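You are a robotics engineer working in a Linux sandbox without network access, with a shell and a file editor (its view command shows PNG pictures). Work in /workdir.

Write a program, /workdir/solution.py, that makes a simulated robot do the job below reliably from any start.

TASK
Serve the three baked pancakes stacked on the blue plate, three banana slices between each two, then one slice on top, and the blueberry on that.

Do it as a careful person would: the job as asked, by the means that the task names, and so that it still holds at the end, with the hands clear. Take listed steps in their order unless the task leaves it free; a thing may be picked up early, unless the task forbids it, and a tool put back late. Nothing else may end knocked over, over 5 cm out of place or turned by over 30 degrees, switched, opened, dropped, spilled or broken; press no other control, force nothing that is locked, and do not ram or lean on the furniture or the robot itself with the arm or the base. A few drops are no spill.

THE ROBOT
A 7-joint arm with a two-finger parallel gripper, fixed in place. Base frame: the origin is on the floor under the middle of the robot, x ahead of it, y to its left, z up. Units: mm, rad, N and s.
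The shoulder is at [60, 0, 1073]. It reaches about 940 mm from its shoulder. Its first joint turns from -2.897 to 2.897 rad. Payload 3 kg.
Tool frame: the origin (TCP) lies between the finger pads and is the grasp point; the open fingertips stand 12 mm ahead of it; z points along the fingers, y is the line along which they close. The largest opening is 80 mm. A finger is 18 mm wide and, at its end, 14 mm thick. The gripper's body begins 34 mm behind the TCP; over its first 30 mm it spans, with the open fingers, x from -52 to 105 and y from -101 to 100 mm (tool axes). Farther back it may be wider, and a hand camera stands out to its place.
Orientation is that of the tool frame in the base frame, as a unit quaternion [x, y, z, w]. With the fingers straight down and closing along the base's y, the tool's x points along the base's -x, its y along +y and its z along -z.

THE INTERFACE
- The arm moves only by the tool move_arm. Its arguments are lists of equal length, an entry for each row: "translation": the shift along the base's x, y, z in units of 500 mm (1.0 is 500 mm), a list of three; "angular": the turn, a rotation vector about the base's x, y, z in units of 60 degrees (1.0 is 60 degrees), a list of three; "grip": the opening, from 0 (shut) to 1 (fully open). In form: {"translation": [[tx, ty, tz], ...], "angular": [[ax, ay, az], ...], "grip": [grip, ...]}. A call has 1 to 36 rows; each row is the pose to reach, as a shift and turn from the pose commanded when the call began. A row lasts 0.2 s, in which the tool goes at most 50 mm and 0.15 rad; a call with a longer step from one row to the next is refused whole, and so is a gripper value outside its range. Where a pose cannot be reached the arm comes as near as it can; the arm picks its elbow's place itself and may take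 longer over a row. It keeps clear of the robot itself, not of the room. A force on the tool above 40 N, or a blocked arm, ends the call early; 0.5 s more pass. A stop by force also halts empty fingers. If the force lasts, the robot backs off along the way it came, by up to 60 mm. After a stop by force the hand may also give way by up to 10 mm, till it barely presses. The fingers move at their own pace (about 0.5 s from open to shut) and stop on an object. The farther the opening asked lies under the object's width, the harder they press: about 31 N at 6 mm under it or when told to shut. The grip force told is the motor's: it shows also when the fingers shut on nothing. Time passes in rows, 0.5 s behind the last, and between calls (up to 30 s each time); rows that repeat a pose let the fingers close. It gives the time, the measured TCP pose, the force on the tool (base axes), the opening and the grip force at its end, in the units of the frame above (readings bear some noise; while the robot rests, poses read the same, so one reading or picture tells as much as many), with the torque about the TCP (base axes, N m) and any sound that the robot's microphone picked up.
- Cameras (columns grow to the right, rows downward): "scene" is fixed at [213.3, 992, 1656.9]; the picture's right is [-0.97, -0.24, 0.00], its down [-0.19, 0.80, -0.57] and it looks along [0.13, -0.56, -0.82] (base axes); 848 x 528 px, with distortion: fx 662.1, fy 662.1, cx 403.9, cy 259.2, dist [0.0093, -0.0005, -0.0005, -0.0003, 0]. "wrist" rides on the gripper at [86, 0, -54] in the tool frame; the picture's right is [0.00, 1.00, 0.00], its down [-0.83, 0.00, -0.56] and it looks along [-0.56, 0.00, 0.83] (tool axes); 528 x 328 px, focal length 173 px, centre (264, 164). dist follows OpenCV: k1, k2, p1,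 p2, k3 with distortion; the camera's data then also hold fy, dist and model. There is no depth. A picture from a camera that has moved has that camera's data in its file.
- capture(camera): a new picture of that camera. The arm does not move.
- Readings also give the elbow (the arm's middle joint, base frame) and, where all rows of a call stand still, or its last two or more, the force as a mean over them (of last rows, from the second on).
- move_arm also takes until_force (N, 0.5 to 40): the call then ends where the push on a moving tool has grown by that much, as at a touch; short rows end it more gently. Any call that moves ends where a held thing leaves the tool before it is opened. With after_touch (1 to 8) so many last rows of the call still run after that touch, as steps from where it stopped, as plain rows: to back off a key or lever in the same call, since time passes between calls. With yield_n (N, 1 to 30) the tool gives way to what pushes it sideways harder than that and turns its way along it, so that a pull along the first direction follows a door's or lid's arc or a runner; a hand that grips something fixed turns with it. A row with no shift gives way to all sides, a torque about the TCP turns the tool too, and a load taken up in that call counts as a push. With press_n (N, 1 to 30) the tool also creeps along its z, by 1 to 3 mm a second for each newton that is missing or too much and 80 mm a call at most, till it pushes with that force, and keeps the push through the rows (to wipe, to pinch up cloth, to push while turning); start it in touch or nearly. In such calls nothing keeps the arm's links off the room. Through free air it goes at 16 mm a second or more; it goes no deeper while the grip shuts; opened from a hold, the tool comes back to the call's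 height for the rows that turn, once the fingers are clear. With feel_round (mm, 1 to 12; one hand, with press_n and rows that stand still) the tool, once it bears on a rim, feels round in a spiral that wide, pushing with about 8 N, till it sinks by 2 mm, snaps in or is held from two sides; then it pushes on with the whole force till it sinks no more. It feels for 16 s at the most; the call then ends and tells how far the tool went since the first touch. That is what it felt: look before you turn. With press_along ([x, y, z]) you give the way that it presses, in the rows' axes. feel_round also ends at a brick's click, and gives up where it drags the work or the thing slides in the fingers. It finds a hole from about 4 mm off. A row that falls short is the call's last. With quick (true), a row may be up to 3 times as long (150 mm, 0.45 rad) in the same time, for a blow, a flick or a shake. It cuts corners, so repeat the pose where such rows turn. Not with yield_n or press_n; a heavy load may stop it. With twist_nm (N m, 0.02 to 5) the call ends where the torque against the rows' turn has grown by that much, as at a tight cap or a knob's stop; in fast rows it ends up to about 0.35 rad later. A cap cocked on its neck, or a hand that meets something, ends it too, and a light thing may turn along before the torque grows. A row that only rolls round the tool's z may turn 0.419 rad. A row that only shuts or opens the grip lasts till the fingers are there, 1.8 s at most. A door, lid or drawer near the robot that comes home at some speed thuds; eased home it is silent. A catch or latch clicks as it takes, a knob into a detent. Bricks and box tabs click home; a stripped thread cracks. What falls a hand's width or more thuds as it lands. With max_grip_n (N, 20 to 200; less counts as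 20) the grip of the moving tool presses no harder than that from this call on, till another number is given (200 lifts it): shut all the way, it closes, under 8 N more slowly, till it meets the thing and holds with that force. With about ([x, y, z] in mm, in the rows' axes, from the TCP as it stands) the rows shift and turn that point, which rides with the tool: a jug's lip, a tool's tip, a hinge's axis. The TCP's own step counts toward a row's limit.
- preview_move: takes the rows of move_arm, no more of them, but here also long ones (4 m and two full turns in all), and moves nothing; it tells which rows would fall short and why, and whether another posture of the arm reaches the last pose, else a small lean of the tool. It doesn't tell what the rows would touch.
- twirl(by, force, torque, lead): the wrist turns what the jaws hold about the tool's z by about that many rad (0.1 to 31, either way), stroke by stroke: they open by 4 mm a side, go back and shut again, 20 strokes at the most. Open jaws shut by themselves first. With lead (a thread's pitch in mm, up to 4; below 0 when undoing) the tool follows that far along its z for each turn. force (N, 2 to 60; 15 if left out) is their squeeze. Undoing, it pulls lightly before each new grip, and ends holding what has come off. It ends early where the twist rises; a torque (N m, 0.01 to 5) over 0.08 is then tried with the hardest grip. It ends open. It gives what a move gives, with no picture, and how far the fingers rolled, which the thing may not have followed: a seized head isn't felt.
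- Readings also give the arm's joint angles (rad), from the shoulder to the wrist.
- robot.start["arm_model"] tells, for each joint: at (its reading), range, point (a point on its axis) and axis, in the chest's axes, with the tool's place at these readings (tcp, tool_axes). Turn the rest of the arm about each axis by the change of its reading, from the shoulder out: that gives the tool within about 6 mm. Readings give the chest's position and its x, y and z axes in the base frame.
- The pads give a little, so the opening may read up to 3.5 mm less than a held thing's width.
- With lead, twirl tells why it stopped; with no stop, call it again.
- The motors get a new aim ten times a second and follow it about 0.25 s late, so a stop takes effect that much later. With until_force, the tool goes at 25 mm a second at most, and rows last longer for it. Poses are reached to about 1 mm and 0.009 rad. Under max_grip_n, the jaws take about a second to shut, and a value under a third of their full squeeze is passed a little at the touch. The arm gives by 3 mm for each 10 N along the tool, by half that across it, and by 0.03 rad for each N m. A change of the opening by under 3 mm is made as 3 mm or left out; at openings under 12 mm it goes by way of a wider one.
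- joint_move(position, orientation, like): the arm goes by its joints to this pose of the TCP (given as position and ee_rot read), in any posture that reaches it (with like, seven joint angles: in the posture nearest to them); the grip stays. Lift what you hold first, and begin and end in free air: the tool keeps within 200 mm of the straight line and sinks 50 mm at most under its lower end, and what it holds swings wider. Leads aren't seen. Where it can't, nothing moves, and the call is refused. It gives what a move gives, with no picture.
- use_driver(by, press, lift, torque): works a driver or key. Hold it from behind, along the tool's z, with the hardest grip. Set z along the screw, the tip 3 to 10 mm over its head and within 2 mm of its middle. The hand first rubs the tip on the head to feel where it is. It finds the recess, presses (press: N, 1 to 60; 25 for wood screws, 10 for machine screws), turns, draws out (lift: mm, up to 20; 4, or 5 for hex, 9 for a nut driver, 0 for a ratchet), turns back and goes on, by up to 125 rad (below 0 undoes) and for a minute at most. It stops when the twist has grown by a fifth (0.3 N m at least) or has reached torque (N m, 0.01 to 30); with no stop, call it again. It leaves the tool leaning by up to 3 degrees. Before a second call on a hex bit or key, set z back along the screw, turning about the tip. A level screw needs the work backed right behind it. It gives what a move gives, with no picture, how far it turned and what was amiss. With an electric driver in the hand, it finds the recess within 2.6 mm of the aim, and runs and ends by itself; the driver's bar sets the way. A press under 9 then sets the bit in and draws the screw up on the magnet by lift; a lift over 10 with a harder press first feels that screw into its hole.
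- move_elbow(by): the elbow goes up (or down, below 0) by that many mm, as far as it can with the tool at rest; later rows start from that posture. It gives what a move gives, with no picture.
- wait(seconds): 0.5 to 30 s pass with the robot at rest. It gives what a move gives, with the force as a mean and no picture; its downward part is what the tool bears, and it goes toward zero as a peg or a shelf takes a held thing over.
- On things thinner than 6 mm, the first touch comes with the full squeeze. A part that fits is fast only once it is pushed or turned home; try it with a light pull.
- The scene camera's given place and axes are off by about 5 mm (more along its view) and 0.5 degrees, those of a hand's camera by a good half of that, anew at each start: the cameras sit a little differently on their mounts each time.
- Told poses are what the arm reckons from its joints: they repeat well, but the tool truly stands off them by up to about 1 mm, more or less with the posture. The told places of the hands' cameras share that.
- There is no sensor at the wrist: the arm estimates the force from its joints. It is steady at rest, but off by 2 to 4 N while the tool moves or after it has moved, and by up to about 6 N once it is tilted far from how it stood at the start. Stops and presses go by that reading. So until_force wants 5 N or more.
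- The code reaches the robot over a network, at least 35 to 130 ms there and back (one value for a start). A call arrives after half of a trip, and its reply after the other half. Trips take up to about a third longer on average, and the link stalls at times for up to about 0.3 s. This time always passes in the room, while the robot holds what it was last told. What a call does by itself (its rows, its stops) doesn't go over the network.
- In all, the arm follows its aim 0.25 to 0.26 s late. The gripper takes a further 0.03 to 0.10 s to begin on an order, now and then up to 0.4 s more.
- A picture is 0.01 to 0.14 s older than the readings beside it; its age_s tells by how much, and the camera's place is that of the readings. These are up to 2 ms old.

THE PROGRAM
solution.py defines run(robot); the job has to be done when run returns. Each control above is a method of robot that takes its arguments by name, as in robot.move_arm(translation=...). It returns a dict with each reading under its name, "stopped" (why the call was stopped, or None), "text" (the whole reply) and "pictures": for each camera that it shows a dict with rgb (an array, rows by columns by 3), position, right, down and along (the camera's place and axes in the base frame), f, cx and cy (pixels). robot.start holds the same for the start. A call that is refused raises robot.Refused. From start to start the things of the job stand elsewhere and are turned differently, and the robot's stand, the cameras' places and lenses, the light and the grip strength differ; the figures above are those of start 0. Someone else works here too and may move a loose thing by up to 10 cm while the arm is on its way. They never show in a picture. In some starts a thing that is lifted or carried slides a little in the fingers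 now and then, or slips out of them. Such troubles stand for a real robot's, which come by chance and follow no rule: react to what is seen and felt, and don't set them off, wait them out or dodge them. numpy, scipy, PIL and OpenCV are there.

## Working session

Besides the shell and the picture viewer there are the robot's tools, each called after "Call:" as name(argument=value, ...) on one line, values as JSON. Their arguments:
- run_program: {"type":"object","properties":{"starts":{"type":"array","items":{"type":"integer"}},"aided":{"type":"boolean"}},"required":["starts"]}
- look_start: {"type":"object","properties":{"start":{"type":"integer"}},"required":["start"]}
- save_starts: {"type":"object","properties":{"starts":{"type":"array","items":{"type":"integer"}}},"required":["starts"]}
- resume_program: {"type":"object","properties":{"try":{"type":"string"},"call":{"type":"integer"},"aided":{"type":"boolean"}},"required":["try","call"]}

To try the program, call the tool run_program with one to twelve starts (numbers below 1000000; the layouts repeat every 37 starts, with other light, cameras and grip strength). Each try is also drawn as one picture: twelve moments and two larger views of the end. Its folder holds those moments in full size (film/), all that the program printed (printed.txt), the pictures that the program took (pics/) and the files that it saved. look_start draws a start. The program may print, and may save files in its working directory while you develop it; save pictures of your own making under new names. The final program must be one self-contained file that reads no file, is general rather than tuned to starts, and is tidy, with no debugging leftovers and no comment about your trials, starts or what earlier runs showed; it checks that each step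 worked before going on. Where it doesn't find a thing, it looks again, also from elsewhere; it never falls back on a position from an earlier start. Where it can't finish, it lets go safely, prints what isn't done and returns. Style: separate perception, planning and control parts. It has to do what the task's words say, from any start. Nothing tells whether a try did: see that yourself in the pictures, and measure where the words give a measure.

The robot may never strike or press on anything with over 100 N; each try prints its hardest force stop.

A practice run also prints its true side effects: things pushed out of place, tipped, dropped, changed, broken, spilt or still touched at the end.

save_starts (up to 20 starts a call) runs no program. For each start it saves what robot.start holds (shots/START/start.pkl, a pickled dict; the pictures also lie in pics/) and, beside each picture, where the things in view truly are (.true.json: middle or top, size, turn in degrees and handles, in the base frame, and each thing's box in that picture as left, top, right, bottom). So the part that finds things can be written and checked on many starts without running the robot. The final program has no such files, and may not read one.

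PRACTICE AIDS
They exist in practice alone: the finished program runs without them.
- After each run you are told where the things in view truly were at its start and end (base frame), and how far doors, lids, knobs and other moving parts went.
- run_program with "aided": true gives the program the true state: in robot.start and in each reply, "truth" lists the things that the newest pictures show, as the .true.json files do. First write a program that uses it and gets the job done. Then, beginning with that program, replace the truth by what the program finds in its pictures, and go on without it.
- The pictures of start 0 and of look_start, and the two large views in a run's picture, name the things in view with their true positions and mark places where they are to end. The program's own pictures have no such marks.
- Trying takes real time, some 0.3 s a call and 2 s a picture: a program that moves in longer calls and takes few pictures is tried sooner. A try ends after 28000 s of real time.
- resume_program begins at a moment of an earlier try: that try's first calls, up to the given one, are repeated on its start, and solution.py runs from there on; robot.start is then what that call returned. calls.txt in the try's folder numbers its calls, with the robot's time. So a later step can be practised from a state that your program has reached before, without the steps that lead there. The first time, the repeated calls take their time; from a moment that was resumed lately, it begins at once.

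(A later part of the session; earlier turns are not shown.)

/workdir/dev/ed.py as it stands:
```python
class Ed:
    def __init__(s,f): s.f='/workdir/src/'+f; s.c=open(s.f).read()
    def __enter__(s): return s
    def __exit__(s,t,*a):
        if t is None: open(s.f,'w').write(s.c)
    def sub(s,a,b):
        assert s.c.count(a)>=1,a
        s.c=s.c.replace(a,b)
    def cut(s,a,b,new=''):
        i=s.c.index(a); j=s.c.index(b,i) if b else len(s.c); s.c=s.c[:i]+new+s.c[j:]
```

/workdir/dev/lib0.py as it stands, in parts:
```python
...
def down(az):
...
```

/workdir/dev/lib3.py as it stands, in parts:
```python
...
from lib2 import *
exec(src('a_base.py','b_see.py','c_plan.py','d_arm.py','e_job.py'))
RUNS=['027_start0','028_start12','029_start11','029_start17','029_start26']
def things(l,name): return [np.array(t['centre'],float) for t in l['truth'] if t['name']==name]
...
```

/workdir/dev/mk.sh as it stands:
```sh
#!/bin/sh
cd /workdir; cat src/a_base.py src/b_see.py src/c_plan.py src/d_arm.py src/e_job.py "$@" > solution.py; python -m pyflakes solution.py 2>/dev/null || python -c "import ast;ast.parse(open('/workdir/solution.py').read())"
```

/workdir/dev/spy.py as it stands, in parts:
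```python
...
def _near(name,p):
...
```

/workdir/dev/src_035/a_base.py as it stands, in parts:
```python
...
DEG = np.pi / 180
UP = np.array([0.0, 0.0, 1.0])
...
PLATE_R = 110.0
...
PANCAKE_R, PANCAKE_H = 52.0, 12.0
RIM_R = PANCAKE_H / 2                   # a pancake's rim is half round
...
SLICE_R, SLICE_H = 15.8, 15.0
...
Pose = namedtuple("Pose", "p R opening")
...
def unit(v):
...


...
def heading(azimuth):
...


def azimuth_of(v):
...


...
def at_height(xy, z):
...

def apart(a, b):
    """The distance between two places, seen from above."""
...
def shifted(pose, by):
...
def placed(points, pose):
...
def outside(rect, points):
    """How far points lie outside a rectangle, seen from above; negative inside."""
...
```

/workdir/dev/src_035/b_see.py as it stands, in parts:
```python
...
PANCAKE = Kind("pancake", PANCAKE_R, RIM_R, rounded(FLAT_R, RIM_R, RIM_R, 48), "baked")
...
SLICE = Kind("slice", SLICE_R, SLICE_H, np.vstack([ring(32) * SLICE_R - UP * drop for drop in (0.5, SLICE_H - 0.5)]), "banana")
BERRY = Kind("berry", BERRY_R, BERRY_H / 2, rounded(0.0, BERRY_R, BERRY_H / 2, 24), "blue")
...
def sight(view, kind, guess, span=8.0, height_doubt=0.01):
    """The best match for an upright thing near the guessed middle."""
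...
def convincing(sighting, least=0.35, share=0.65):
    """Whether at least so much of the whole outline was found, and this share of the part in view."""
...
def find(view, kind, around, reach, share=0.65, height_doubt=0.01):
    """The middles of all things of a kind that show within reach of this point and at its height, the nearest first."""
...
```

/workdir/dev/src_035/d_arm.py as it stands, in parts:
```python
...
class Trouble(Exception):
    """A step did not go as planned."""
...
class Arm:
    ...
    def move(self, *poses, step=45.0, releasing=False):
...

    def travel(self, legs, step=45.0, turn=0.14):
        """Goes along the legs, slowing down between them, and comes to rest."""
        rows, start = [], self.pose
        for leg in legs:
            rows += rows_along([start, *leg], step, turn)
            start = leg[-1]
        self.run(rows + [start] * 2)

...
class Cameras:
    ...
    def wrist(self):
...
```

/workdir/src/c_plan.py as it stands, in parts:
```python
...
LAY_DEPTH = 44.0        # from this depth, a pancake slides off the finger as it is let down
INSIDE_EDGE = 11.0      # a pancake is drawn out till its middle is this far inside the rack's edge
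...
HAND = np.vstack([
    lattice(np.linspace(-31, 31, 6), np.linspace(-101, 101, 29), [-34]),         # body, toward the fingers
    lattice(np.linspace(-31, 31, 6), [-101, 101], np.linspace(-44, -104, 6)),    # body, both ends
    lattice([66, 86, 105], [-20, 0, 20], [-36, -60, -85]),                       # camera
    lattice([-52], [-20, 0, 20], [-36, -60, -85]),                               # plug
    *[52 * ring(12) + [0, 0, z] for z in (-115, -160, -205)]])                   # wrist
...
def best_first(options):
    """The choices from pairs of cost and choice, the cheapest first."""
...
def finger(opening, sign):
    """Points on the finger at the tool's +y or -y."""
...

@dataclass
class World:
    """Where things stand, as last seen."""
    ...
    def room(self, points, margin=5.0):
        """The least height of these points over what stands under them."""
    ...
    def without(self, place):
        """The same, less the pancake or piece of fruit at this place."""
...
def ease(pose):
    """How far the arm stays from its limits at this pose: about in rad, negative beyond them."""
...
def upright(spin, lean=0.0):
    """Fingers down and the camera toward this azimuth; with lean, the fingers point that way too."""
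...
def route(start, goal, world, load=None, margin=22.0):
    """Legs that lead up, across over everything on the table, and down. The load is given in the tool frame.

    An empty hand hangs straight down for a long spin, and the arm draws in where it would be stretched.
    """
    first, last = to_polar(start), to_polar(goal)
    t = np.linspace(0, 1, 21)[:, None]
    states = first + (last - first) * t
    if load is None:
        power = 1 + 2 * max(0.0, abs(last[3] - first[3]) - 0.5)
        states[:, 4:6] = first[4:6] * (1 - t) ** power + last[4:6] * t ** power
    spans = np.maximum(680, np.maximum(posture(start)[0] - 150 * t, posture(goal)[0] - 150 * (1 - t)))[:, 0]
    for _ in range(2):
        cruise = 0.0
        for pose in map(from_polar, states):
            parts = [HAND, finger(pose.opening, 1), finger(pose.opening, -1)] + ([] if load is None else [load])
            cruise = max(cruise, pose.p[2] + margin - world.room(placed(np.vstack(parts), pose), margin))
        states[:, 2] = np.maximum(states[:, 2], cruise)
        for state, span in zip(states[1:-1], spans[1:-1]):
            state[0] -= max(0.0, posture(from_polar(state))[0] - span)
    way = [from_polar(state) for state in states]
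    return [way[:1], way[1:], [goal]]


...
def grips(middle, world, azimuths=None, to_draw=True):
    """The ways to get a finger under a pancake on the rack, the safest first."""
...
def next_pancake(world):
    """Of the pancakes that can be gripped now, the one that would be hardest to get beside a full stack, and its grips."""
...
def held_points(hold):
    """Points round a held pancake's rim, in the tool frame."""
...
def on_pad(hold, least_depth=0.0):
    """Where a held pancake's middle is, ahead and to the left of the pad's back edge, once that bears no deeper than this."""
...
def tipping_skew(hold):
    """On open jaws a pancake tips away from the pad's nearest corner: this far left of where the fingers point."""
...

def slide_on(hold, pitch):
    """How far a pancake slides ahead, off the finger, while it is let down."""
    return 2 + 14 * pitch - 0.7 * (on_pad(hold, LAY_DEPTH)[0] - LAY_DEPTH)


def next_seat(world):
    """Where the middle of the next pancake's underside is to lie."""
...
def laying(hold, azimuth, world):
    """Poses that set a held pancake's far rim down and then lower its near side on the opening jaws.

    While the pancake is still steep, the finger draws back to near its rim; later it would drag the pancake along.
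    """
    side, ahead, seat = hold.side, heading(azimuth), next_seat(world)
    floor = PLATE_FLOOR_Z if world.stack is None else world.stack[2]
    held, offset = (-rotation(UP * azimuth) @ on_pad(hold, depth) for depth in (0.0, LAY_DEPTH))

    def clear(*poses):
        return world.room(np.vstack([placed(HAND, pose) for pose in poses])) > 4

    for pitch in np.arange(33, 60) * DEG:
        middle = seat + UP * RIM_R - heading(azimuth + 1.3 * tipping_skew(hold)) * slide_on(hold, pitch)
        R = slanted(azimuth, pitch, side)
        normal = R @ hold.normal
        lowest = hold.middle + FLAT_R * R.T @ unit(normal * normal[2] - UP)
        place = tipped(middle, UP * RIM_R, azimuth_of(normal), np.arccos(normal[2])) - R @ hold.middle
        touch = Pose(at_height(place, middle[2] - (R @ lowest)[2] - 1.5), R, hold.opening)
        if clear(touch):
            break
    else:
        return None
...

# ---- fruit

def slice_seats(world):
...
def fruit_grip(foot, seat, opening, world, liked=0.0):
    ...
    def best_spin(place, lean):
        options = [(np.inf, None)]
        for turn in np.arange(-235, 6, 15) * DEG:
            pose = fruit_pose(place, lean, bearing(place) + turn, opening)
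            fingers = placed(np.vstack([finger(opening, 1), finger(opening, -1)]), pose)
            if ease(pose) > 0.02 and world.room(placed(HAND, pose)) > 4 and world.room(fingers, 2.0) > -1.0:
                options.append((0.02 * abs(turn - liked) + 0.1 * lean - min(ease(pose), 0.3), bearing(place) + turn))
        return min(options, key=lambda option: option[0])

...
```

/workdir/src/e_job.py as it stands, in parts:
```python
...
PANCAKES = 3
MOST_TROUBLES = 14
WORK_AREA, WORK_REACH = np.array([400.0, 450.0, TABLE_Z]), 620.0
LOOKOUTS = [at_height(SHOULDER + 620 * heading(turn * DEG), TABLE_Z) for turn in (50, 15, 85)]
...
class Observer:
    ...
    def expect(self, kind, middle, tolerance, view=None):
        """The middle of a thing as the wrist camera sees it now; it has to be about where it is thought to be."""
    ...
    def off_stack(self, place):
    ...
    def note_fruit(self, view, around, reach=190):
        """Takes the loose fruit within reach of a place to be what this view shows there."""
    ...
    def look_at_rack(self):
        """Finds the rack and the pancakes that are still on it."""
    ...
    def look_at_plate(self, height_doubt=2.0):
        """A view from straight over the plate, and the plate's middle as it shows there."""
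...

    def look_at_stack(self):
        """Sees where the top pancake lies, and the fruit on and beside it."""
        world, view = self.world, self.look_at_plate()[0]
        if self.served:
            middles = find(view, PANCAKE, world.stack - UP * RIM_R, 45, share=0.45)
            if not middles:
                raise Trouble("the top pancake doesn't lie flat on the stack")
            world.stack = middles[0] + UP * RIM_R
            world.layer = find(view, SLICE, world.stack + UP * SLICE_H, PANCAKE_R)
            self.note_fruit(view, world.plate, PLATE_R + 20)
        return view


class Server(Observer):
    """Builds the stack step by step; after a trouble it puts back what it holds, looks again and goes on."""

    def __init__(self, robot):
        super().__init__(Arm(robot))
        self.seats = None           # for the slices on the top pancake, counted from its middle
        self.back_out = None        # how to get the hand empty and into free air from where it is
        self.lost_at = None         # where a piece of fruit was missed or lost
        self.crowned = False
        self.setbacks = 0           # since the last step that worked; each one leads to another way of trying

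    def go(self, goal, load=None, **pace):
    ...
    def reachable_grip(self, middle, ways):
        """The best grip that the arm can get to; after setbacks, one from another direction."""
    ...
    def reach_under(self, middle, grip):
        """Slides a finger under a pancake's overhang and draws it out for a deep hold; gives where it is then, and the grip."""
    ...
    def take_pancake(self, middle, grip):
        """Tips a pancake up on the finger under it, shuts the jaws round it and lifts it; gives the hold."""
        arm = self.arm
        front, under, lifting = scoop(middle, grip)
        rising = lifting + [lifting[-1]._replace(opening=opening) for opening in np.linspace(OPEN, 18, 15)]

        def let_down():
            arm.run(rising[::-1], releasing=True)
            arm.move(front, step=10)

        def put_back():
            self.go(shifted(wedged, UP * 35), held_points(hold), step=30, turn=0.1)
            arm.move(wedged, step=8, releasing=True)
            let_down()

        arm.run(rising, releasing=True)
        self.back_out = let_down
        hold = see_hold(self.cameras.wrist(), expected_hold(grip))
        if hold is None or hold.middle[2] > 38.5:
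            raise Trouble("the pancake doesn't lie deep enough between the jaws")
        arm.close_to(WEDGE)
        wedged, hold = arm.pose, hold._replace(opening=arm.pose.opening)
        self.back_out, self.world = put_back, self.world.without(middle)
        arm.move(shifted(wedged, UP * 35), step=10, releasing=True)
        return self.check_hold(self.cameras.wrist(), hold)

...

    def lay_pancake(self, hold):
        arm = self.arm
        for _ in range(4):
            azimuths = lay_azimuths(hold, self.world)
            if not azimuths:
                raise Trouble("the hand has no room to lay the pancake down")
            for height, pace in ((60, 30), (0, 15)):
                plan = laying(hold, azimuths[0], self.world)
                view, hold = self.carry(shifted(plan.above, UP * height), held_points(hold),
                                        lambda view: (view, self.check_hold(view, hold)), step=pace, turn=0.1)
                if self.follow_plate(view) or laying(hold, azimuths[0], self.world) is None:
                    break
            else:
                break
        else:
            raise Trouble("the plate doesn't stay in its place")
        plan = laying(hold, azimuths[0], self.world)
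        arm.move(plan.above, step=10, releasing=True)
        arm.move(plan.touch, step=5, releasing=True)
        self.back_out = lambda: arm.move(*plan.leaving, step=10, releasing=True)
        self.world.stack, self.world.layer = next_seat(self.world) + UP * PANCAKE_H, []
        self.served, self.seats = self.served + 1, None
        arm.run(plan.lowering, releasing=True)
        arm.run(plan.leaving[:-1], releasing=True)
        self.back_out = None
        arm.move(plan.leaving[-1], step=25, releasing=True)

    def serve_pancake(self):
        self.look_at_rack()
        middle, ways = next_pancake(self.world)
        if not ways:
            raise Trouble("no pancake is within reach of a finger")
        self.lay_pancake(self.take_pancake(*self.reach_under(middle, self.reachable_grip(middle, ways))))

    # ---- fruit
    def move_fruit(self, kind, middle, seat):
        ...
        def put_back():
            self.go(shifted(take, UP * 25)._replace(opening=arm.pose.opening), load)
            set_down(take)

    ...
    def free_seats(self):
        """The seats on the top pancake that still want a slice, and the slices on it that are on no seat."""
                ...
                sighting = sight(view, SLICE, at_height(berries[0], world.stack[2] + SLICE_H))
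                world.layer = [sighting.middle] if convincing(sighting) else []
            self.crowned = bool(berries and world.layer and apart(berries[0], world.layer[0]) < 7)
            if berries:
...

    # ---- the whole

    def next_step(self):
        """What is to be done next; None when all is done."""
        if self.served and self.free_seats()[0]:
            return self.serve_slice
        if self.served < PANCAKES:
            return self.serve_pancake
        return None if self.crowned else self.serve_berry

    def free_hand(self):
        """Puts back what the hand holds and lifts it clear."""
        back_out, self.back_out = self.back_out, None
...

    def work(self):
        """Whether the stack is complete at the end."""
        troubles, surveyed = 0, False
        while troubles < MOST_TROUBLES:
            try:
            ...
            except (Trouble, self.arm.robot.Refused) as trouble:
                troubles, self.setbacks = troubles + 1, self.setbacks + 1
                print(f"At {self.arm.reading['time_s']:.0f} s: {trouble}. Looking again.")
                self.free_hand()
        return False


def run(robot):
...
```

Call:
run_program(starts=[1,19,21,22,23,24,25,26], aided=true)

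```text
start 1: the program ran to its end; ended at 354 s after 273 calls; force stops 0; side effects: none; picture: runs/042_start1/film.png
truly, at the start (base frame, mm): baked pancake middle [331.0, 745.0, 821.0], turned -29.0 degrees; baked pancake middle [425.0, 692.0, 821.0], turned 41.0 degrees; baked pancake middle [493.0, 796.0, 821.0], turned 111.0 degrees; banana slice middle [619.0, 242.0, 779.0], turned -26.0 degrees; banana slice middle [678.0, 213.0, 779.0], turned 5.0 degrees; banana slice middle [737.0, 184.0, 779.0], turned 36.0 degrees; banana slice middle [649.0, 305.0, 779.0], turned 67.0 degrees; banana slice middle [708.0, 276.0, 779.0], turned 98.0 degrees; banana slice middle [768.0, 247.0, 779.0], turned 129.0 degrees; banana slice middle [768.0, 323.0, 779.0], turned 160.0 degrees; blueberry middle [707.0, 352.0, 778.0], turned -26.0 degrees; blue plate middle [514.0, 493.0, 770.0], turned -34.0 degrees; fruit board middle [708.0, 276.0, 766.0], turned -26.0 degrees
truly, at the end (base frame, mm): baked pancake middle [515.0, 503.0, 826.0], turned -94.0 degrees; baked pancake middle [515.0, 501.0, 799.0], turned -14.0 degrees; baked pancake middle [515.0, 498.0, 772.0], turned 150.0 degrees; banana slice middle [519.0, 530.0, 786.0], turned 0.0 degrees; banana slice middle [519.0, 533.0, 813.0], turned 35.0 degrees; banana slice middle [515.0, 503.0, 840.0], turned 69.0 degrees; blueberry middle [516.0, 502.0, 854.0], turned -7.0 degrees; blue plate middle [514.0, 493.0, 770.0], turned -34.0 degrees; pancake rack middle [415.0, 783.0, 787.0], turned -29.0 degrees; fruit board middle [708.0, 276.0, 766.0], turned -26.0 degrees
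Done: three pancakes, three slices between each two, and a slice and the berry on top.

start 19: the program ran to its end; ended at 346 s after 273 calls; force stops 0; side effects: none; picture: runs/042_start19/film.png
truly, at the start (base frame, mm): baked pancake middle [10.0, 824.0, 821.0], turned -69.0 degrees; baked pancake middle [48.0, 723.0, 821.0], turned 1.0 degrees; baked pancake middle [167.0, 760.0, 821.0], turned 71.0 degrees; banana slice middle [436.0, 410.0, 779.0], turned -36.0 degrees; banana slice middle [489.0, 371.0, 779.0], turned -5.0 degrees; banana slice middle [542.0, 332.0, 779.0], turned 26.0 degrees; banana slice middle [477.0, 466.0, 779.0], turned 57.0 degrees; banana slice middle [530.0, 427.0, 779.0], turned 88.0 degrees; banana slice middle [584.0, 388.0, 779.0], turned 119.0 degrees; banana slice middle [597.0, 463.0, 779.0], turned 150.0 degrees; blueberry middle [542.0, 503.0, 778.0], turned -36.0 degrees; blue plate middle [323.0, 598.0, 770.0], turned -57.0 degrees; pancake rack middle [98.0, 800.0, 787.0], turned -69.0 degrees
truly, at the end (base frame, mm): baked pancake middle [318.0, 601.0, 799.0], turned -111.0 degrees; baked pancake middle [319.0, 601.0, 826.0], turned -32.0 degrees; baked pancake middle [320.0, 600.0, 772.0], turned 99.0 degrees; banana slice middle [319.0, 600.0, 840.0], turned 147.0 degrees; banana slice middle [311.0, 632.0, 813.0], turned 177.0 degrees; blueberry middle [319.0, 599.0, 854.0], turned -16.0 degrees; blue plate middle [323.0, 598.0, 770.0], turned -57.0 degrees; pancake rack middle [98.0, 800.0, 787.0], turned -69.0 degrees; fruit board middle [530.0, 427.0, 766.0], turned -36.0 degrees
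Done: three pancakes, three slices between each two, and a slice and the berry on top.

start 21: the program ran to its end; ended at 338 s after 270 calls; force stops 0; side effects: none; picture: runs/042_start21/film.png
truly, at the start (base frame, mm): baked pancake middle [103.0, 584.0, 821.0], turned -51.0 degrees; baked pancake middle [171.0, 501.0, 821.0], turned 19.0 degrees; baked pancake middle [272.0, 573.0, 821.0], turned 89.0 degrees; banana slice middle [479.0, 179.0, 779.0], turned -38.0 degrees; banana slice middle [532.0, 138.0, 779.0], turned -7.0 degrees; banana slice middle [584.0, 98.0, 779.0], turned 24.0 degrees; banana slice middle [522.0, 234.0, 779.0], turned 55.0 degrees; banana slice middle [574.0, 194.0, 779.0], turned 86.0 degrees; banana slice middle [627.0, 154.0, 779.0], turned 117.0 degrees; banana slice middle [642.0, 228.0, 779.0], turned 148.0 degrees; blueberry middle [588.0, 269.0, 778.0], turned -38.0 degrees; blue plate middle [432.0, 466.0, 770.0], turned 153.0 degrees; pancake rack middle [194.0, 589.0, 787.0], turned -51.0 degrees; fruit board middle [574.0, 194.0, 766.0], turned -38.0 degrees
truly, at the end (base frame, mm): baked pancake middle [429.0, 475.0, 826.0], turned -139.0 degrees; baked pancake middle [430.0, 472.0, 799.0], turned -29.0 degrees; baked pancake middle [430.0, 470.0, 772.0], turned 93.0 degrees; banana slice middle [428.0, 475.0, 840.0], turned 127.0 degrees; blueberry middle [428.0, 476.0, 854.0], turned -10.0 degrees; blue plate middle [432.0, 466.0, 770.0], turned 153.0 degrees; pancake rack middle [194.0, 589.0, 787.0], turned -51.0 degrees; fruit board middle [574.0, 194.0, 766.0], turned -38.0 degrees
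Done: three pancakes, three slices between each two, and a slice and the berry on top.

start 22: the program ran to its end; ended at 346 s after 272 calls; force stops 0; side effects: none; picture: runs/042_start22/film.png
truly, at the start (base frame, mm): baked pancake middle [174.0, 744.0, 821.0], turned -72.0 degrees; baked pancake middle [207.0, 642.0, 821.0], turned -2.0 degrees; baked pancake middle [328.0, 672.0, 821.0], turned 68.0 degrees; banana slice middle [494.0, 276.0, 779.0], turned -42.0 degrees; banana slice middle [543.0, 232.0, 779.0], turned -11.0 degrees; banana slice middle [592.0, 188.0, 779.0], turned 20.0 degrees; banana slice middle [541.0, 328.0, 779.0], turned 51.0 degrees; banana slice middle [590.0, 284.0, 779.0], turned 82.0 degrees; banana slice middle [639.0, 240.0, 779.0], turned 113.0 degrees; banana slice middle [660.0, 312.0, 779.0], turned 144.0 degrees; blueberry middle [610.0, 358.0, 778.0], turned -42.0 degrees; blue plate middle [469.0, 534.0, 770.0], turned -61.0 degrees; pancake rack middle [261.0, 716.0, 787.0], turned -72.0 degrees
truly, at the end (base frame, mm): baked pancake middle [465.0, 540.0, 826.0], turned -114.0 degrees; baked pancake middle [466.0, 539.0, 799.0], turned -51.0 degrees; baked pancake middle [467.0, 537.0, 772.0], turned 85.0 degrees; banana slice middle [468.0, 569.0, 786.0], turned 100.0 degrees; banana slice middle [466.0, 570.0, 813.0], turned 123.0 degrees; banana slice middle [464.0, 540.0, 840.0], turned 174.0 degrees; blueberry middle [464.0, 541.0, 854.0], turned -22.0 degrees; blue plate middle [469.0, 534.0, 770.0], turned -61.0 degrees; pancake rack middle [261.0, 716.0, 787.0], turned -72.0 degrees; fruit board middle [590.0, 284.0, 766.0], turned -42.0 degrees
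Done: three pancakes, three slices between each two, and a slice and the berry on top.

start 23: the program ran to its end; ended at 346 s after 274 calls; force stops 0; side effects: none; picture: runs/042_start23/film.png
truly, at the start (base frame, mm): baked pancake middle [272.0, 676.0, 821.0], turned -72.0 degrees; baked pancake middle [306.0, 573.0, 821.0], turned -2.0 degrees; baked pancake middle [426.0, 604.0, 821.0], turned 68.0 degrees; banana slice middle [602.0, 184.0, 779.0], turned -79.0 degrees; banana slice middle [614.0, 119.0, 779.0], turned -48.0 degrees; banana slice middle [626.0, 54.0, 779.0], turned -17.0 degrees; banana slice middle [670.0, 197.0, 779.0], turned 14.0 degrees; banana slice middle [683.0, 132.0, 779.0], turned 45.0 degrees; banana slice middle [695.0, 67.0, 779.0], turned 76.0 degrees; banana slice middle [756.0, 112.0, 779.0], turned 107.0 degrees; blueberry middle [743.0, 179.0, 778.0], turned -79.0 degrees; blue plate middle [510.0, 391.0, 770.0], turned -21.0 degrees; pancake rack middle [360.0, 647.0, 787.0], turned -72.0 degrees
truly, at the end (base frame, mm): baked pancake middle [506.0, 398.0, 826.0], turned -131.0 degrees; baked pancake middle [508.0, 396.0, 799.0], turned -68.0 degrees; baked pancake middle [508.0, 395.0, 772.0], turned 82.0 degrees; banana slice middle [528.0, 371.0, 786.0], turned -15.0 degrees; banana slice middle [528.0, 371.0, 813.0], turned 69.0 degrees; banana slice middle [506.0, 397.0, 840.0], turned 112.0 degrees; blueberry middle [506.0, 397.0, 854.0], turned -53.0 degrees; blue plate middle [510.0, 391.0, 770.0], turned -21.0 degrees; pancake rack middle [360.0, 647.0, 787.0], turned -72.0 degrees; fruit board middle [683.0, 132.0, 766.0], turned -79.0 degrees
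Done: three pancakes, three slices between each two, and a slice and the berry on top.

start 24: the program ran to its end; ended at 348 s after 273 calls; force stops 0; side effects: none; picture: runs/042_start24/film.png
truly, at the start (base frame, mm): baked pancake middle [147.0, 827.0, 821.0], turned -45.0 degrees; baked pancake middle [224.0, 751.0, 821.0], turned 25.0 degrees; baked pancake middle [317.0, 834.0, 821.0], turned 95.0 degrees; banana slice middle [504.0, 397.0, 779.0], turned -53.0 degrees; banana slice middle [544.0, 344.0, 779.0], turned -22.0 degrees; banana slice middle [584.0, 292.0, 779.0], turned 9.0 degrees; banana slice middle [560.0, 439.0, 779.0], turned 40.0 degrees; banana slice middle [600.0, 387.0, 779.0], turned 71.0 degrees; banana slice middle [640.0, 334.0, 779.0], turned 102.0 degrees; banana slice middle [674.0, 402.0, 779.0], turned 133.0 degrees; blueberry middle [632.0, 456.0, 778.0], turned -53.0 degrees; blue plate middle [422.0, 687.0, 770.0], turned -36.0 degrees
truly, at the end (base frame, mm): baked pancake middle [419.0, 690.0, 826.0], turned -98.0 degrees; baked pancake middle [420.0, 688.0, 799.0], turned -1.0 degrees; baked pancake middle [422.0, 687.0, 772.0], turned 106.0 degrees; banana slice middle [452.0, 684.0, 813.0], turned 92.0 degrees; banana slice middle [420.0, 690.0, 840.0], turned 43.0 degrees; banana slice middle [454.0, 694.0, 786.0], turned 89.0 degrees; blueberry middle [421.0, 691.0, 854.0], turned -35.0 degrees; blue plate middle [422.0, 687.0, 770.0], turned -36.0 degrees; pancake rack middle [238.0, 842.0, 787.0], turned -45.0 degrees; fruit board middle [600.0, 387.0, 766.0], turned -53.0 degrees
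Done: three pancakes, three slices between each two, and a slice and the berry on top.

start 25: the program ran to its end; ended at 323 s after 273 calls; force stops 0; side effects: none; picture: runs/042_start25/film.png
truly, at the start (base frame, mm): baked pancake middle [235.0, 687.0, 821.0], turned -38.0 degrees; baked pancake middle [319.0, 620.0, 821.0], turned 32.0 degrees; baked pancake middle [403.0, 712.0, 821.0], turned 102.0 degrees; banana slice middle [567.0, 338.0, 779.0], turned -49.0 degrees; banana slice middle [610.0, 288.0, 779.0], turned -18.0 degrees; banana slice middle [653.0, 238.0, 779.0], turned 13.0 degrees; banana slice middle [620.0, 384.0, 779.0], turned 44.0 degrees; banana slice middle [663.0, 334.0, 779.0], turned 75.0 degrees; banana slice middle [706.0, 284.0, 779.0], turned 106.0 degrees; banana slice middle [736.0, 353.0, 779.0], turned 137.0 degrees; blueberry middle [691.0, 404.0, 778.0], turned -49.0 degrees; blue plate middle [487.0, 539.0, 770.0], turned -39.0 degrees; pancake rack middle [323.0, 711.0, 787.0], turned -38.0 degrees
truly, at the end (base frame, mm): baked pancake middle [481.0, 543.0, 826.0], turned -104.0 degrees; baked pancake middle [481.0, 543.0, 799.0], turned 21.0 degrees; baked pancake middle [484.0, 541.0, 772.0], turned 112.0 degrees; banana slice middle [511.0, 527.0, 813.0], turned 4.0 degrees; banana slice middle [481.0, 543.0, 840.0], turned 42.0 degrees; banana slice middle [515.0, 547.0, 786.0], turned 59.0 degrees; blueberry middle [482.0, 543.0, 854.0], turned -30.0 degrees; blue plate middle [487.0, 539.0, 770.0], turned -39.0 degrees; pancake rack middle [323.0, 711.0, 787.0], turned -38.0 degrees; fruit board middle [663.0, 334.0, 766.0], turned -49.0 degrees
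Done: three pancakes, three slices between each two, and a slice and the berry on top.

start 26: the program ran to its end; ended at 358 s after 275 calls; force stops 0; side effects: none; picture: runs/042_start26/film.png
truly, at the start (base frame, mm): baked pancake middle [80.0, 754.0, 821.0], turned -16.0 degrees; baked pancake middle [183.0, 724.0, 821.0], turned 54.0 degrees; baked pancake middle [226.0, 841.0, 821.0], turned 124.0 degrees; banana slice middle [430.0, 425.0, 779.0], turned -57.0 degrees; banana slice middle [466.0, 370.0, 779.0], turned -26.0 degrees; banana slice middle [501.0, 314.0, 779.0], turned 5.0 degrees; banana slice middle [489.0, 463.0, 779.0], turned 36.0 degrees; banana slice middle [524.0, 408.0, 779.0], turned 67.0 degrees; banana slice middle [560.0, 352.0, 779.0], turned 98.0 degrees; banana slice middle [599.0, 417.0, 779.0], turned 129.0 degrees; blueberry middle [563.0, 474.0, 778.0], turned -57.0 degrees; blue plate middle [426.0, 676.0, 770.0], turned -47.0 degrees; fruit board middle [524.0, 408.0, 766.0], turned -57.0 degrees
truly, at the end (base frame, mm): baked pancake middle [422.0, 676.0, 826.0], turned -73.0 degrees; baked pancake middle [425.0, 676.0, 799.0], turned 3.0 degrees; baked pancake middle [425.0, 674.0, 772.0], turned 128.0 degrees; banana slice middle [458.0, 671.0, 813.0], turned 95.0 degrees; banana slice middle [422.0, 675.0, 840.0], turned 137.0 degrees; banana slice middle [457.0, 668.0, 786.0], turned 48.0 degrees; blueberry middle [423.0, 673.0, 854.0], turned -38.0 degrees; blue plate middle [426.0, 676.0, 770.0], turned -47.0 degrees; pancake rack middle [152.0, 810.0, 787.0], turned -16.0 degrees; fruit board middle [524.0, 408.0, 766.0], turned -57.0 degrees
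Done: three pancakes, three slices between each two, and a slice and the berry on top.
```

```bash
cd /workdir; cp -r src dev/src_042; cat /tmp/mc1.txt; cat > dev/sum.py <<'EOF'
import sys,glob,re
for r in sorted(glob.glob('/workdir/runs/'+sys.argv[1])):
    N=open(r+'/notes.txt').read(); out=[]
    for l in N.splitlines():
        if ' grip ' in l: out.append('\n  '+' '.join(l.split()[2:5]))
        elif 'held' in l: out.append('z%s/%s'%tuple(x.split()[-1] for x in re.findall(r'\[(.*?)\]',l)))
        elif 'LAID' in l: out.append(' '.join(l.split()[2:5]).replace('pitch ','p')+' '+' '.join(re.findall(r'\[(.*?)\]',l)[-1].split()[:2])+' t'+l.split()[-1])
        elif 'mount' not in l: out.append(l[:60])
    print(r.split('/')[-1],' '.join(out).replace('\n ',' |'))
EOF
python dev/sum.py '042*'; cat runs/042_start2[12]/closes.txt
```

```text
1 2 NO GRIP 2 plate 746 gap 29 ['p21 D-40 a34/12', 'p21 D-40 a34/9']
1 3 NO GRIP 2 plate 685 gap 8 ['p21 D-40 a34/12', 'p21 D-40 a34/9']
1 4 NO GRIP 2 plate 715 gap 19 ['p21 D-40 a34/12', 'p21 D-40 a34/9']
042_start1  | p21 D26 a34/18 z31.7/33.5 D80 p46 3.9 -4.5 t0  | p21 D-40 a36/9 z32.9/33.3 D-80 p35 -1.4 2.9 t0  | p21 D-40 a36/9 z32.9/33. D-81 p33 -0.6 2.2 t0
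042_start19  | p41 D46 a34/0 z30.2/32.2 D90 p46 4.4 -1.6 t0  | p21 D-66 a34/0 z30.3/29.8 D-79 p36 -2.2 1.1 t0  | p21 D-71 a34/0 z29./30.6 D-79 p33 0.2 0.8 t0
042_start21  | p39 D71 a34/3 z28.2/30.6 D90 p48 3.9 -2.5 t0  | p21 D-46 a34/0 z30.2/30.7 D-69 p36 -1. 2. t0  | p21 D-46 a34/0 z31.1/30.1 D-100 p33 -2.7 0.9 t0
042_start22  | p41 D51 a34/0 z30./31. D80 p47 3.6 -1.2 t0  | p21 D-56 a34/0 z30.4/32. D-80 p36 -1.2 1.2 t0  | p21 D-66 a34/0 z31.6/30.7 D-80 p33 -1.4 0.6 t0
042_start23  | p41 D61 a34/0 z28./30.1 D90 p48 4.3 -1. t0  | p21 D-51 a34/0 z29.7/31.2 D-91 p36 -0.4 0.8 t0  | p21 D-61 a34/3 z30.2/29.4 D-89 p33 -2.8 0.2 t0
042_start24  | p39 D46 a34/3 z33./33.4 D70 p45 -0.1 -0.1 t0  | p21 D-41 a34/0 z29.2/31. D-51 p36 -1.6 0.7 t0  | p21 D-40 a34/0 z30.6/30.2 D-71 p33 -0.9 0.5 t0
042_start25  | p41 D71 a34/0 z29.9/30.9 D90 p46 4. -1.3 t0  | p21 D-46 a34/9 z30.7/31.1 D-40 p36 -2.5 3. t0  | p21 D-41 a34/6 z31.2/31.1 D-81 p33 0. 0.3 t0
042_start26  | p41 D46 a36/9 z33.4/33.2 D70 p46 0.2 2.2 t0  | p21 D-40 a36/9 z31.2/33. D-70 p36 -1.4 1.5 t0  | p21 D-40 a34/9 z30.6/31.9 D-71 p33 -3.3 -1. t0
13.0/0.0 30.4/0.6 30.4/1.1 30.1/1.1 13.0/0.1 30.7/0.5 28.8/1.8 30.4/0.9 13.0/0.4 29.8/0.7 16.4/3.613.5/0.1 30.0/0.4 30.2/0.5 30.8/2.6 13.1/0.1 30.4/0.9 30.0/1.1 30.0/0.6 13.5/0.4 30.0/1.1 16.7/6.6
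```

```bash
cd /workdir/dev; cat > t16.py <<'EOF'
from lib3 import *
for r in sorted(sum([glob.glob('/workdir/runs/'+a) for a in sys.argv[1:]],[])):
    if not os.path.exists(r+'/log.pkl'): continue
    L=pickle.load(open(r+'/log.pkl','rb')); prev=None; out=[]
    for l in L:
        held='carry' in l['tag'] or l['tag'].startswith('take_pancake')
        p=Pose(*l['pose'])
        if not held or p.opening>35 or l['cam']!='wrist': prev=None; continue
        name='baked pancake' if p.opening<14.5 or 'pancake' in l['tag'] else 'blueberry' if p.opening<20 else 'banana slice'
        T=things(l,name)
        if not T: continue
        c=min(T,key=lambda c:np.linalg.norm(c-p.p)); h=p.R.T@(c-p.p)
        if prev is not None and np.linalg.norm(h-prev)>2.0 and p.opening!=18: out.append('%s t%d %s'%(name[:8],l['t'],h-prev))
        prev=h
    print(r[-11:],*out)
EOF
python t16.py '034*' '035*' '042*'
```

```text
034_start39 baked pa t55 [ 0.7 -2.4  4.6]
034_start40
034_start41 baked pa t56 [-0.4 -3.3  4.7]
034_start42
034_start43 baked pa t51 [-0.2  1.6  1.3]
034_start44 baked pa t179 [ 0.8 -2.   1. ]
034_start45 baked pa t49 [ 0.3  2.3 -0.1]
034_start46 baked pa t57 [-0.   0.3  2.3] baked pa t335 [-0.5  0.1  2.8]
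035_start40
035_start41
035_start45
035_start46 banana s t247 [-1.   2.6  0.2]
035_start47
035_start49
035_start50
035_start51
035_start52
035_start55
/042_start1 baked pa t63 [-0.   2.5  1.2] baked pa t68 [-1.8 -0.9  0.3]
042_start19
042_start21 baked pa t56 [0.3 2.  0.8]
042_start22
042_start23 baked pa t63 [1.  2.3 0.7] baked pa t167 [ 0.3 -2.3  0.7] baked pa t283 [ 0.1 -2.   0.3]
042_start24 baked pa t285 [-0.3 -2.6  0.5]
042_start25 baked pa t266 [ 0.5 -2.6  1.2]
042_start26 baked pa t68 [-1.5  2.   1.3] baked pa t294 [ 1.2 -1.3  1. ]
```

```bash
cd /workdir/dev; python - <<'EOF'
from ed import Ed
with Ed('c_plan.py') as e:
    e.sub('''def slide_on(hold, pitch):
    """How far a pancake slides ahead, off the finger, while it is let down."""
    return 2 + 14 * pitch - 0.7 * (on_pad(hold, LAY_DEPTH)[0] - LAY_DEPTH)
''','''def slide_on(hold, world):
    """How far a pancake slides ahead, off the finger, while it is let down; farther on the smooth plate than on slices."""
    return (9.0 if world.layer else 15.5) - 0.7 * (on_pad(hold, LAY_DEPTH)[0] - LAY_DEPTH)
''')
    e.sub('''        middle = seat + UP * RIM_R - heading(azimuth + 1.3 * tipping_skew(hold)) * slide_on(hold, pitch)
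''','')
    e.sub('''    held, offset = (-rotation''','''    middle = seat + UP * RIM_R - heading(azimuth + 1.3 * tipping_skew(hold) - side * 6 * DEG) * slide_on(hold, world)
    held, offset = (-rotation''')
    e.sub('''@dataclass
class World''','''def fingers(opening):
    return np.vstack([finger(opening, 1), finger(opening, -1)])


@dataclass
class World''')
    e.sub("[HAND, finger(pose.opening, 1), finger(pose.opening, -1)]","[HAND, fingers(pose.opening)]")
    e.sub('''            fingers = placed(np.vstack([finger(opening, 1), finger(opening, -1)]), pose)
            if ease(pose) > 0.02 and world.room(placed(HAND, pose)) > 4 and world.room(fingers, 2.0) > -1.0:''',
'''            if ease(pose) > 0.02 and world.room(placed(HAND, pose)) > 4 and world.room(placed(fingers(opening), pose), 2.0) > -1:''')
    e.sub('''# ---- fruit
''','''def pushing(middle, way, world):
    """Poses at which the shut fingers push a pancake by its rim along this way; None if the hand has no room."""
    ahead, rest = unit(way), replace(world.without(middle), stack=None, layer=[])
    ground = World(plate=world.plate)
    options = []
    for quarter, lean in product(range(4), np.arange(-40, 41, 10) * DEG):
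        R = upright(azimuth_of(way) + quarter * np.pi / 2, lean)
        points = fingers(0.0) @ R.T
        tips = points[points[:, 2] < points[:, 2].min() + RIM_R]
        front = tips[tips @ ahead > (tips @ ahead).max() - 1].mean(axis=0)
        touch = at_height(middle - ahead * PANCAKE_R - front, middle[2] - RIM_R + 2.5 - tips[:, 2].min())
        places = [touch + ahead * length for length in np.linspace(-7, np.linalg.norm(way), 6)]
        poses = [Pose(place + UP * max(0.0, 2.5 - ground.room(points + place, 1.0)), R, 0.0) for place in places]
        freedom = min(ease(pose) for pose in (shifted(poses[0], UP * 40), poses[0], poses[-1]))
        if freedom > 0.02 and world.room(placed(fingers(0.0), poses[0]), 2.0) > 1 and all(
                world.room(placed(HAND, pose)) > 4 and rest.room(placed(fingers(0.0), pose), 1.0) > 1 for pose in poses):
            options.append((abs(lean) + 0.1 * (quarter % 2) - 2 * min(freedom, 0.3), poses))
    return best_first(options)[0] if options else None


def way_to_edge(world):
    """A pancake on the rack, and the shortest way to push it to where it can be gripped; None if there is none."""
    options = []
    for middle, turn in product(world.pancakes, np.arange(0, 360, 22.5) * DEG):
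        path = middle + np.outer(np.arange(6, 200, 3), heading(world.rack.yaw + turn))
        path = path[:1 + max(np.flatnonzero(outside(world.rack, path) < -2 * INSIDE_EDGE), default=-1)]
        others = world.without(middle).pancakes
        if len(path) and all(apart(place, other) > 2 * PANCAKE_R for place, other in product(path, others)):
            options.append((len(path), (middle, path[-1], others)))
    for middle, goal, others in best_first(options):
        if pushing(middle, goal - middle, world) and grips(goal, replace(world, pancakes=others + [goal])):
            return middle, goal - middle
    return None


# ---- fruit
''')
with Ed('e_job.py') as e:
    e.sub('''    def serve_pancake(self):
        self.look_at_rack()
        middle, ways = next_pancake(self.world)
        if not ways:
            raise Trouble("no pancake is within reach of a finger")
        self.lay_pancake(self.take_pancake(*self.reach_under(middle, self.reachable_grip(middle, ways))))
''','''    def push_pancake(self, middle, way):
        poses = pushing(middle, way, self.world)
        if poses is None:
            raise Trouble("the hand has no room to push the pancake")
        self.go(shifted(poses[0], UP * 40))
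        self.expect(PANCAKE, middle, 4)
        self.arm.move(poses[0], step=12)
        self.arm.move(*poses[1:], step=8, releasing=True)
        self.arm.move(poses[-2], shifted(poses[-2], UP * 40), step=15, releasing=True)

    def serve_pancake(self):
        """Serves the next pancake; if none can be gripped, pushes one to the rack's edge."""
        self.look_at_rack()
        middle, ways = next_pancake(self.world)
        if ways:
            self.lay_pancake(self.take_pancake(*self.reach_under(middle, self.reachable_grip(middle, ways))))
            return
        push = way_to_edge(self.world)
        if push is None:
            raise Trouble("no pancake is within reach of a finger")
        self.push_pancake(*push)

    def top_offset(self):
        """How far the top pancake lies from where it was meant to."""
        return at_height(self.world.stack - self.world.plate - self.aim, 0.0)

    def centre_pancake(self):
        self.push_pancake(self.world.stack - UP * RIM_R, -self.top_offset())
''')
    e.sub('''        self.world.stack, self.world.layer = next_seat(self.world) + UP * PANCAKE_H, []
        self.served, self.seats = self.served + 1, None
''','''        self.note_served()
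''')
    e.sub('''    def lay_pancake(self, hold):''','''    def note_served(self):
        """Takes note that another pancake lies on the stack."""
        world, seat = self.world, next_seat(self.world)
        world.stack, world.layer = seat + UP * PANCAKE_H, []
        self.served, self.seats, self.aim, self.under_way = self.served + 1, None, seat - world.plate, False

    def lay_pancake(self, hold):''')
    e.sub('''        self.crowned = False
''','''        self.under_way = False      # whether a pancake has been lifted and not seen lying anywhere since
        self.aim = None             # where the top pancake is meant to lie, counted from the plate's middle
        self.crowned = False        # whether the berry is in its place
''')
    e.sub("        self.back_out, self.world = put_back, self.world.without(middle)\n","        self.back_out, self.world, self.under_way = put_back, self.world.without(middle), True\n")
    e.cut('''    def look_at_stack(self):
        """Sees where the top''','''

class Server''','''    def note_top(self, view):
        """Sees where the top pancake lies, and the fruit on and beside it."""
        world = self.world
        middles = find(view, PANCAKE, world.stack - UP * RIM_R, 60, share=0.45)
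        if not middles:
            raise Trouble("the top pancake doesn't lie flat on the stack")
        world.stack = middles[0] + UP * RIM_R
        world.layer = find(view, SLICE, world.stack + UP * SLICE_H, PANCAKE_R)
        self.note_fruit(view, world.plate, PLATE_R + 20)

    def note_crown(self, view):
        """Whether the berry sits in the middle of the top slice; if it lies elsewhere on the stack, takes note of that."""
        world = self.world
        high, low = (find(view, BERRY, world.stack + UP * (rise + BERRY.height), PANCAKE_R) for rise in (SLICE_H, 0.0))
        if high and not world.layer:
            sighting = sight(view, SLICE, at_height(high[0], world.stack[2] + SLICE_H))
            world.layer = [sighting.middle] if convincing(sighting) else []
        offset = min([apart(berry, top) for berry, top in product(high, world.layer)], default=np.inf)
        if offset < SLICE_R or low:
            world.berry = high[0] if offset < SLICE_R else low[0]
        elif world.berry is not None and not self.off_stack(world.berry):
            world.berry = None
        return offset < SLICE_R / 2
''')
    e.cut('''    def look_at_stack(self):
        view = super()''','''    def next_step(self):''','''    # ---- the whole

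    def look_at_stack(self):
        """Sees how far the stack has got; a pancake that was lost on the way may have landed on it."""
        view = self.look_at_plate()[0]
        if self.under_way and find(view, PANCAKE, next_seat(self.world) + UP * RIM_R, 60, share=0.45):
            self.note_served()
        if self.served:
            self.note_top(view)
        self.crowned = self.served == PANCAKES and self.note_crown(view)

''')
    e.sub('''        if self.served and self.free_seats()[0]:''','''        if self.served and not self.world.layer and np.linalg.norm(self.top_offset()) > MOST_OFFSET:
            return self.centre_pancake
        if self.served and self.free_seats()[0]:''')
    e.sub("MOST_TROUBLES = 14\n","MOST_ROUNDS = 30        # the job takes eleven steps; the rest is for troubles\nMOST_OFFSET = 12.0      # of a pancake from the middle of what it lies on\n")
    e.sub('''        troubles, surveyed = 0, False
        while troubles < MOST_TROUBLES:''','''        surveyed = False
        for _ in range(MOST_ROUNDS):''')
    e.sub("                troubles, self.setbacks = troubles + 1, self.setbacks + 1\n","                self.setbacks += 1\n")
EOF
cat /tmp/mc1.txt; grep -n "under_way" ../src/e_job.py
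```

```text
1 2 NO GRIP 2 plate 746 gap 29 ['p21 D-40 a34/12', 'p21 D-40 a34/9']
1 3 NO GRIP 2 plate 685 gap 8 ['p21 D-40 a34/12', 'p21 D-40 a34/9']
1 4 NO GRIP 2 plate 715 gap 19 ['p21 D-40 a34/12', 'p21 D-40 a34/9']
184:        self.under_way = False      # whether a pancake has been lifted and not seen lying anywhere since
271:        self.back_out, self.world, self.under_way = put_back, self.world.without(middle), True
300:        self.served, self.seats, self.aim, self.under_way = self.served + 1, None, seat - world.plate, False
435:        if self.under_way and find(view, PANCAKE, next_seat(self.world) + UP * RIM_R, 60, share=0.45):
```

```bash
cd /workdir/dev; python - <<'EOF'
from ed import Ed
with Ed('e_job.py') as e:
    e.sub('''        self.under_way = False      # whether a pancake has been lifted and not seen lying anywhere since
''','')
    e.sub("self.back_out, self.world, self.under_way = put_back, self.world.without(middle), True","self.back_out, self.world = put_back, self.world.without(middle)")
    e.sub("self.served, self.seats, self.aim, self.under_way = self.served + 1, None, seat - world.plate, False","self.served, self.seats, self.aim = self.served + 1, None, seat - world.plate")
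    e.sub('''        if self.under_way and find(''','''        missing = self.served + len(self.world.pancakes) < PANCAKES
        if missing and find(''')
    e.sub("self.go(shifted(wedged, UP * 35), held_points(hold), step=30, turn=0.1)","self.go(shifted(wedged, UP * 35), held_points(hold), step=30, turn=0.1, releasing=True)")
    e.sub("self.go(shifted(take, UP * 25)._replace(opening=arm.pose.opening), load)","self.go(shifted(take, UP * 25)._replace(opening=arm.pose.opening), load, releasing=True)")
    e.sub('''                self.free_hand()
''','''                self.free_hand()
                if self.setbacks == MOST_SETBACKS:
                    break
''')
    e.sub("MOST_OFFSET =","MOST_SETBACKS = 8       # troubles in a row\nMOST_OFFSET =")
with Ed('d_arm.py') as e:
    e.sub("def travel(self, legs, step=45.0, turn=0.14):","def travel(self, legs, step=45.0, turn=0.14, releasing=False):")
    e.sub("self.run(rows + [start] * 2)","self.run(rows + [start] * 2, releasing)")
EOF
cat > fault.py <<'EOF'

_PLANS={479:{('pancake',1):0.0,('slice',1):0.0,('slice',3):1.0,('berry',1):1.0},      # layout 11
        469:{('pancake',1):1.0,('slice',2):0.5,('slice',5):0.8,('berry',1):0.5},      # 22
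        323:{('pancake',2):0.1,('slice',1):0.7,('berry',1):0.85},                     # 19
        487:{('off',1):22,('off',2):15,('slice',4):0.9,('berry',1):0.0},              # 25
        }
_F=dict(n={},plan=None,armed=None)
_init3=Server.__init__
def _init4(self,robot):
    _init3(self,robot); T=robot.start['truth']; T=T if isinstance(T,list) else T['things']
    x=[t for t in T if t['name']=='blue plate'][0]['centre'][0]; _F['plan']=_PLANS[min(_PLANS,key=lambda k:abs(k-x))]
Server.__init__=_init4
def _count(kind):
    _F['n'][kind]=_F['n'].get(kind,0)+1; _F['armed']=_F['plan'].get((kind,_F['n'][kind])); _F['kind']=kind
_mf=Server.move_fruit
def _mf2(self,kind,m,s): _count(kind.name); _F['skip']=1; return _mf(self,kind,m,s)
Server.move_fruit=_mf2
_lp=Server.lay_pancake
def _lp2(self,h):
    _count('pancake'); _F['skip']=0; _F['off']=_F['plan'].get(('off',_F['n']['pancake']),0)
    try: return _lp(self,h)
    finally: _F['off']=0
Server.lay_pancake=_lp2
_so=slide_on
def slide_on(h,w): return _so(h,w)-_F.get('off',0)
_go=Server.go
def _go2(self,goal,load=None,**pace):
    if load is not None and _F['armed'] is not None:
        if _F['skip']: _F['skip']-=1
        else:
            f,_F['armed']=_F['armed'],None; arm=self.arm; legs=route(arm.pose,goal,self.world,load)
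            pace2={**pace,'releasing':True}
            if f>=1: arm.travel(legs,**pace2)
            elif f>0: arm.travel([legs[0],legs[1][:max(1,int(20*f))]],**pace2)
            w=arm.pose.opening; arm.run([arm.pose._replace(opening=w+(14 if w<14.5 else 6))]*4+[arm.pose._replace(opening=w)],releasing=True)
            print('  [dropped %s at %.2f, %.0f s]'%(_F['kind'],f,arm.reading['time_s']))
    return _go(self,goal,load,**pace)
Server.go=_go2
_push=Server.push_pancake
def _push2(self,m,way):
    _push(self,m,way); self.cameras.wrist(); print('  [pushed',m,way,'->',_near('baked pancake',m+way),']')
Server.push_pancake=_push2
EOF
cd ..; sh dev/mk.sh dev/spy.py dev/fault.py
```

```text
(no output)
```

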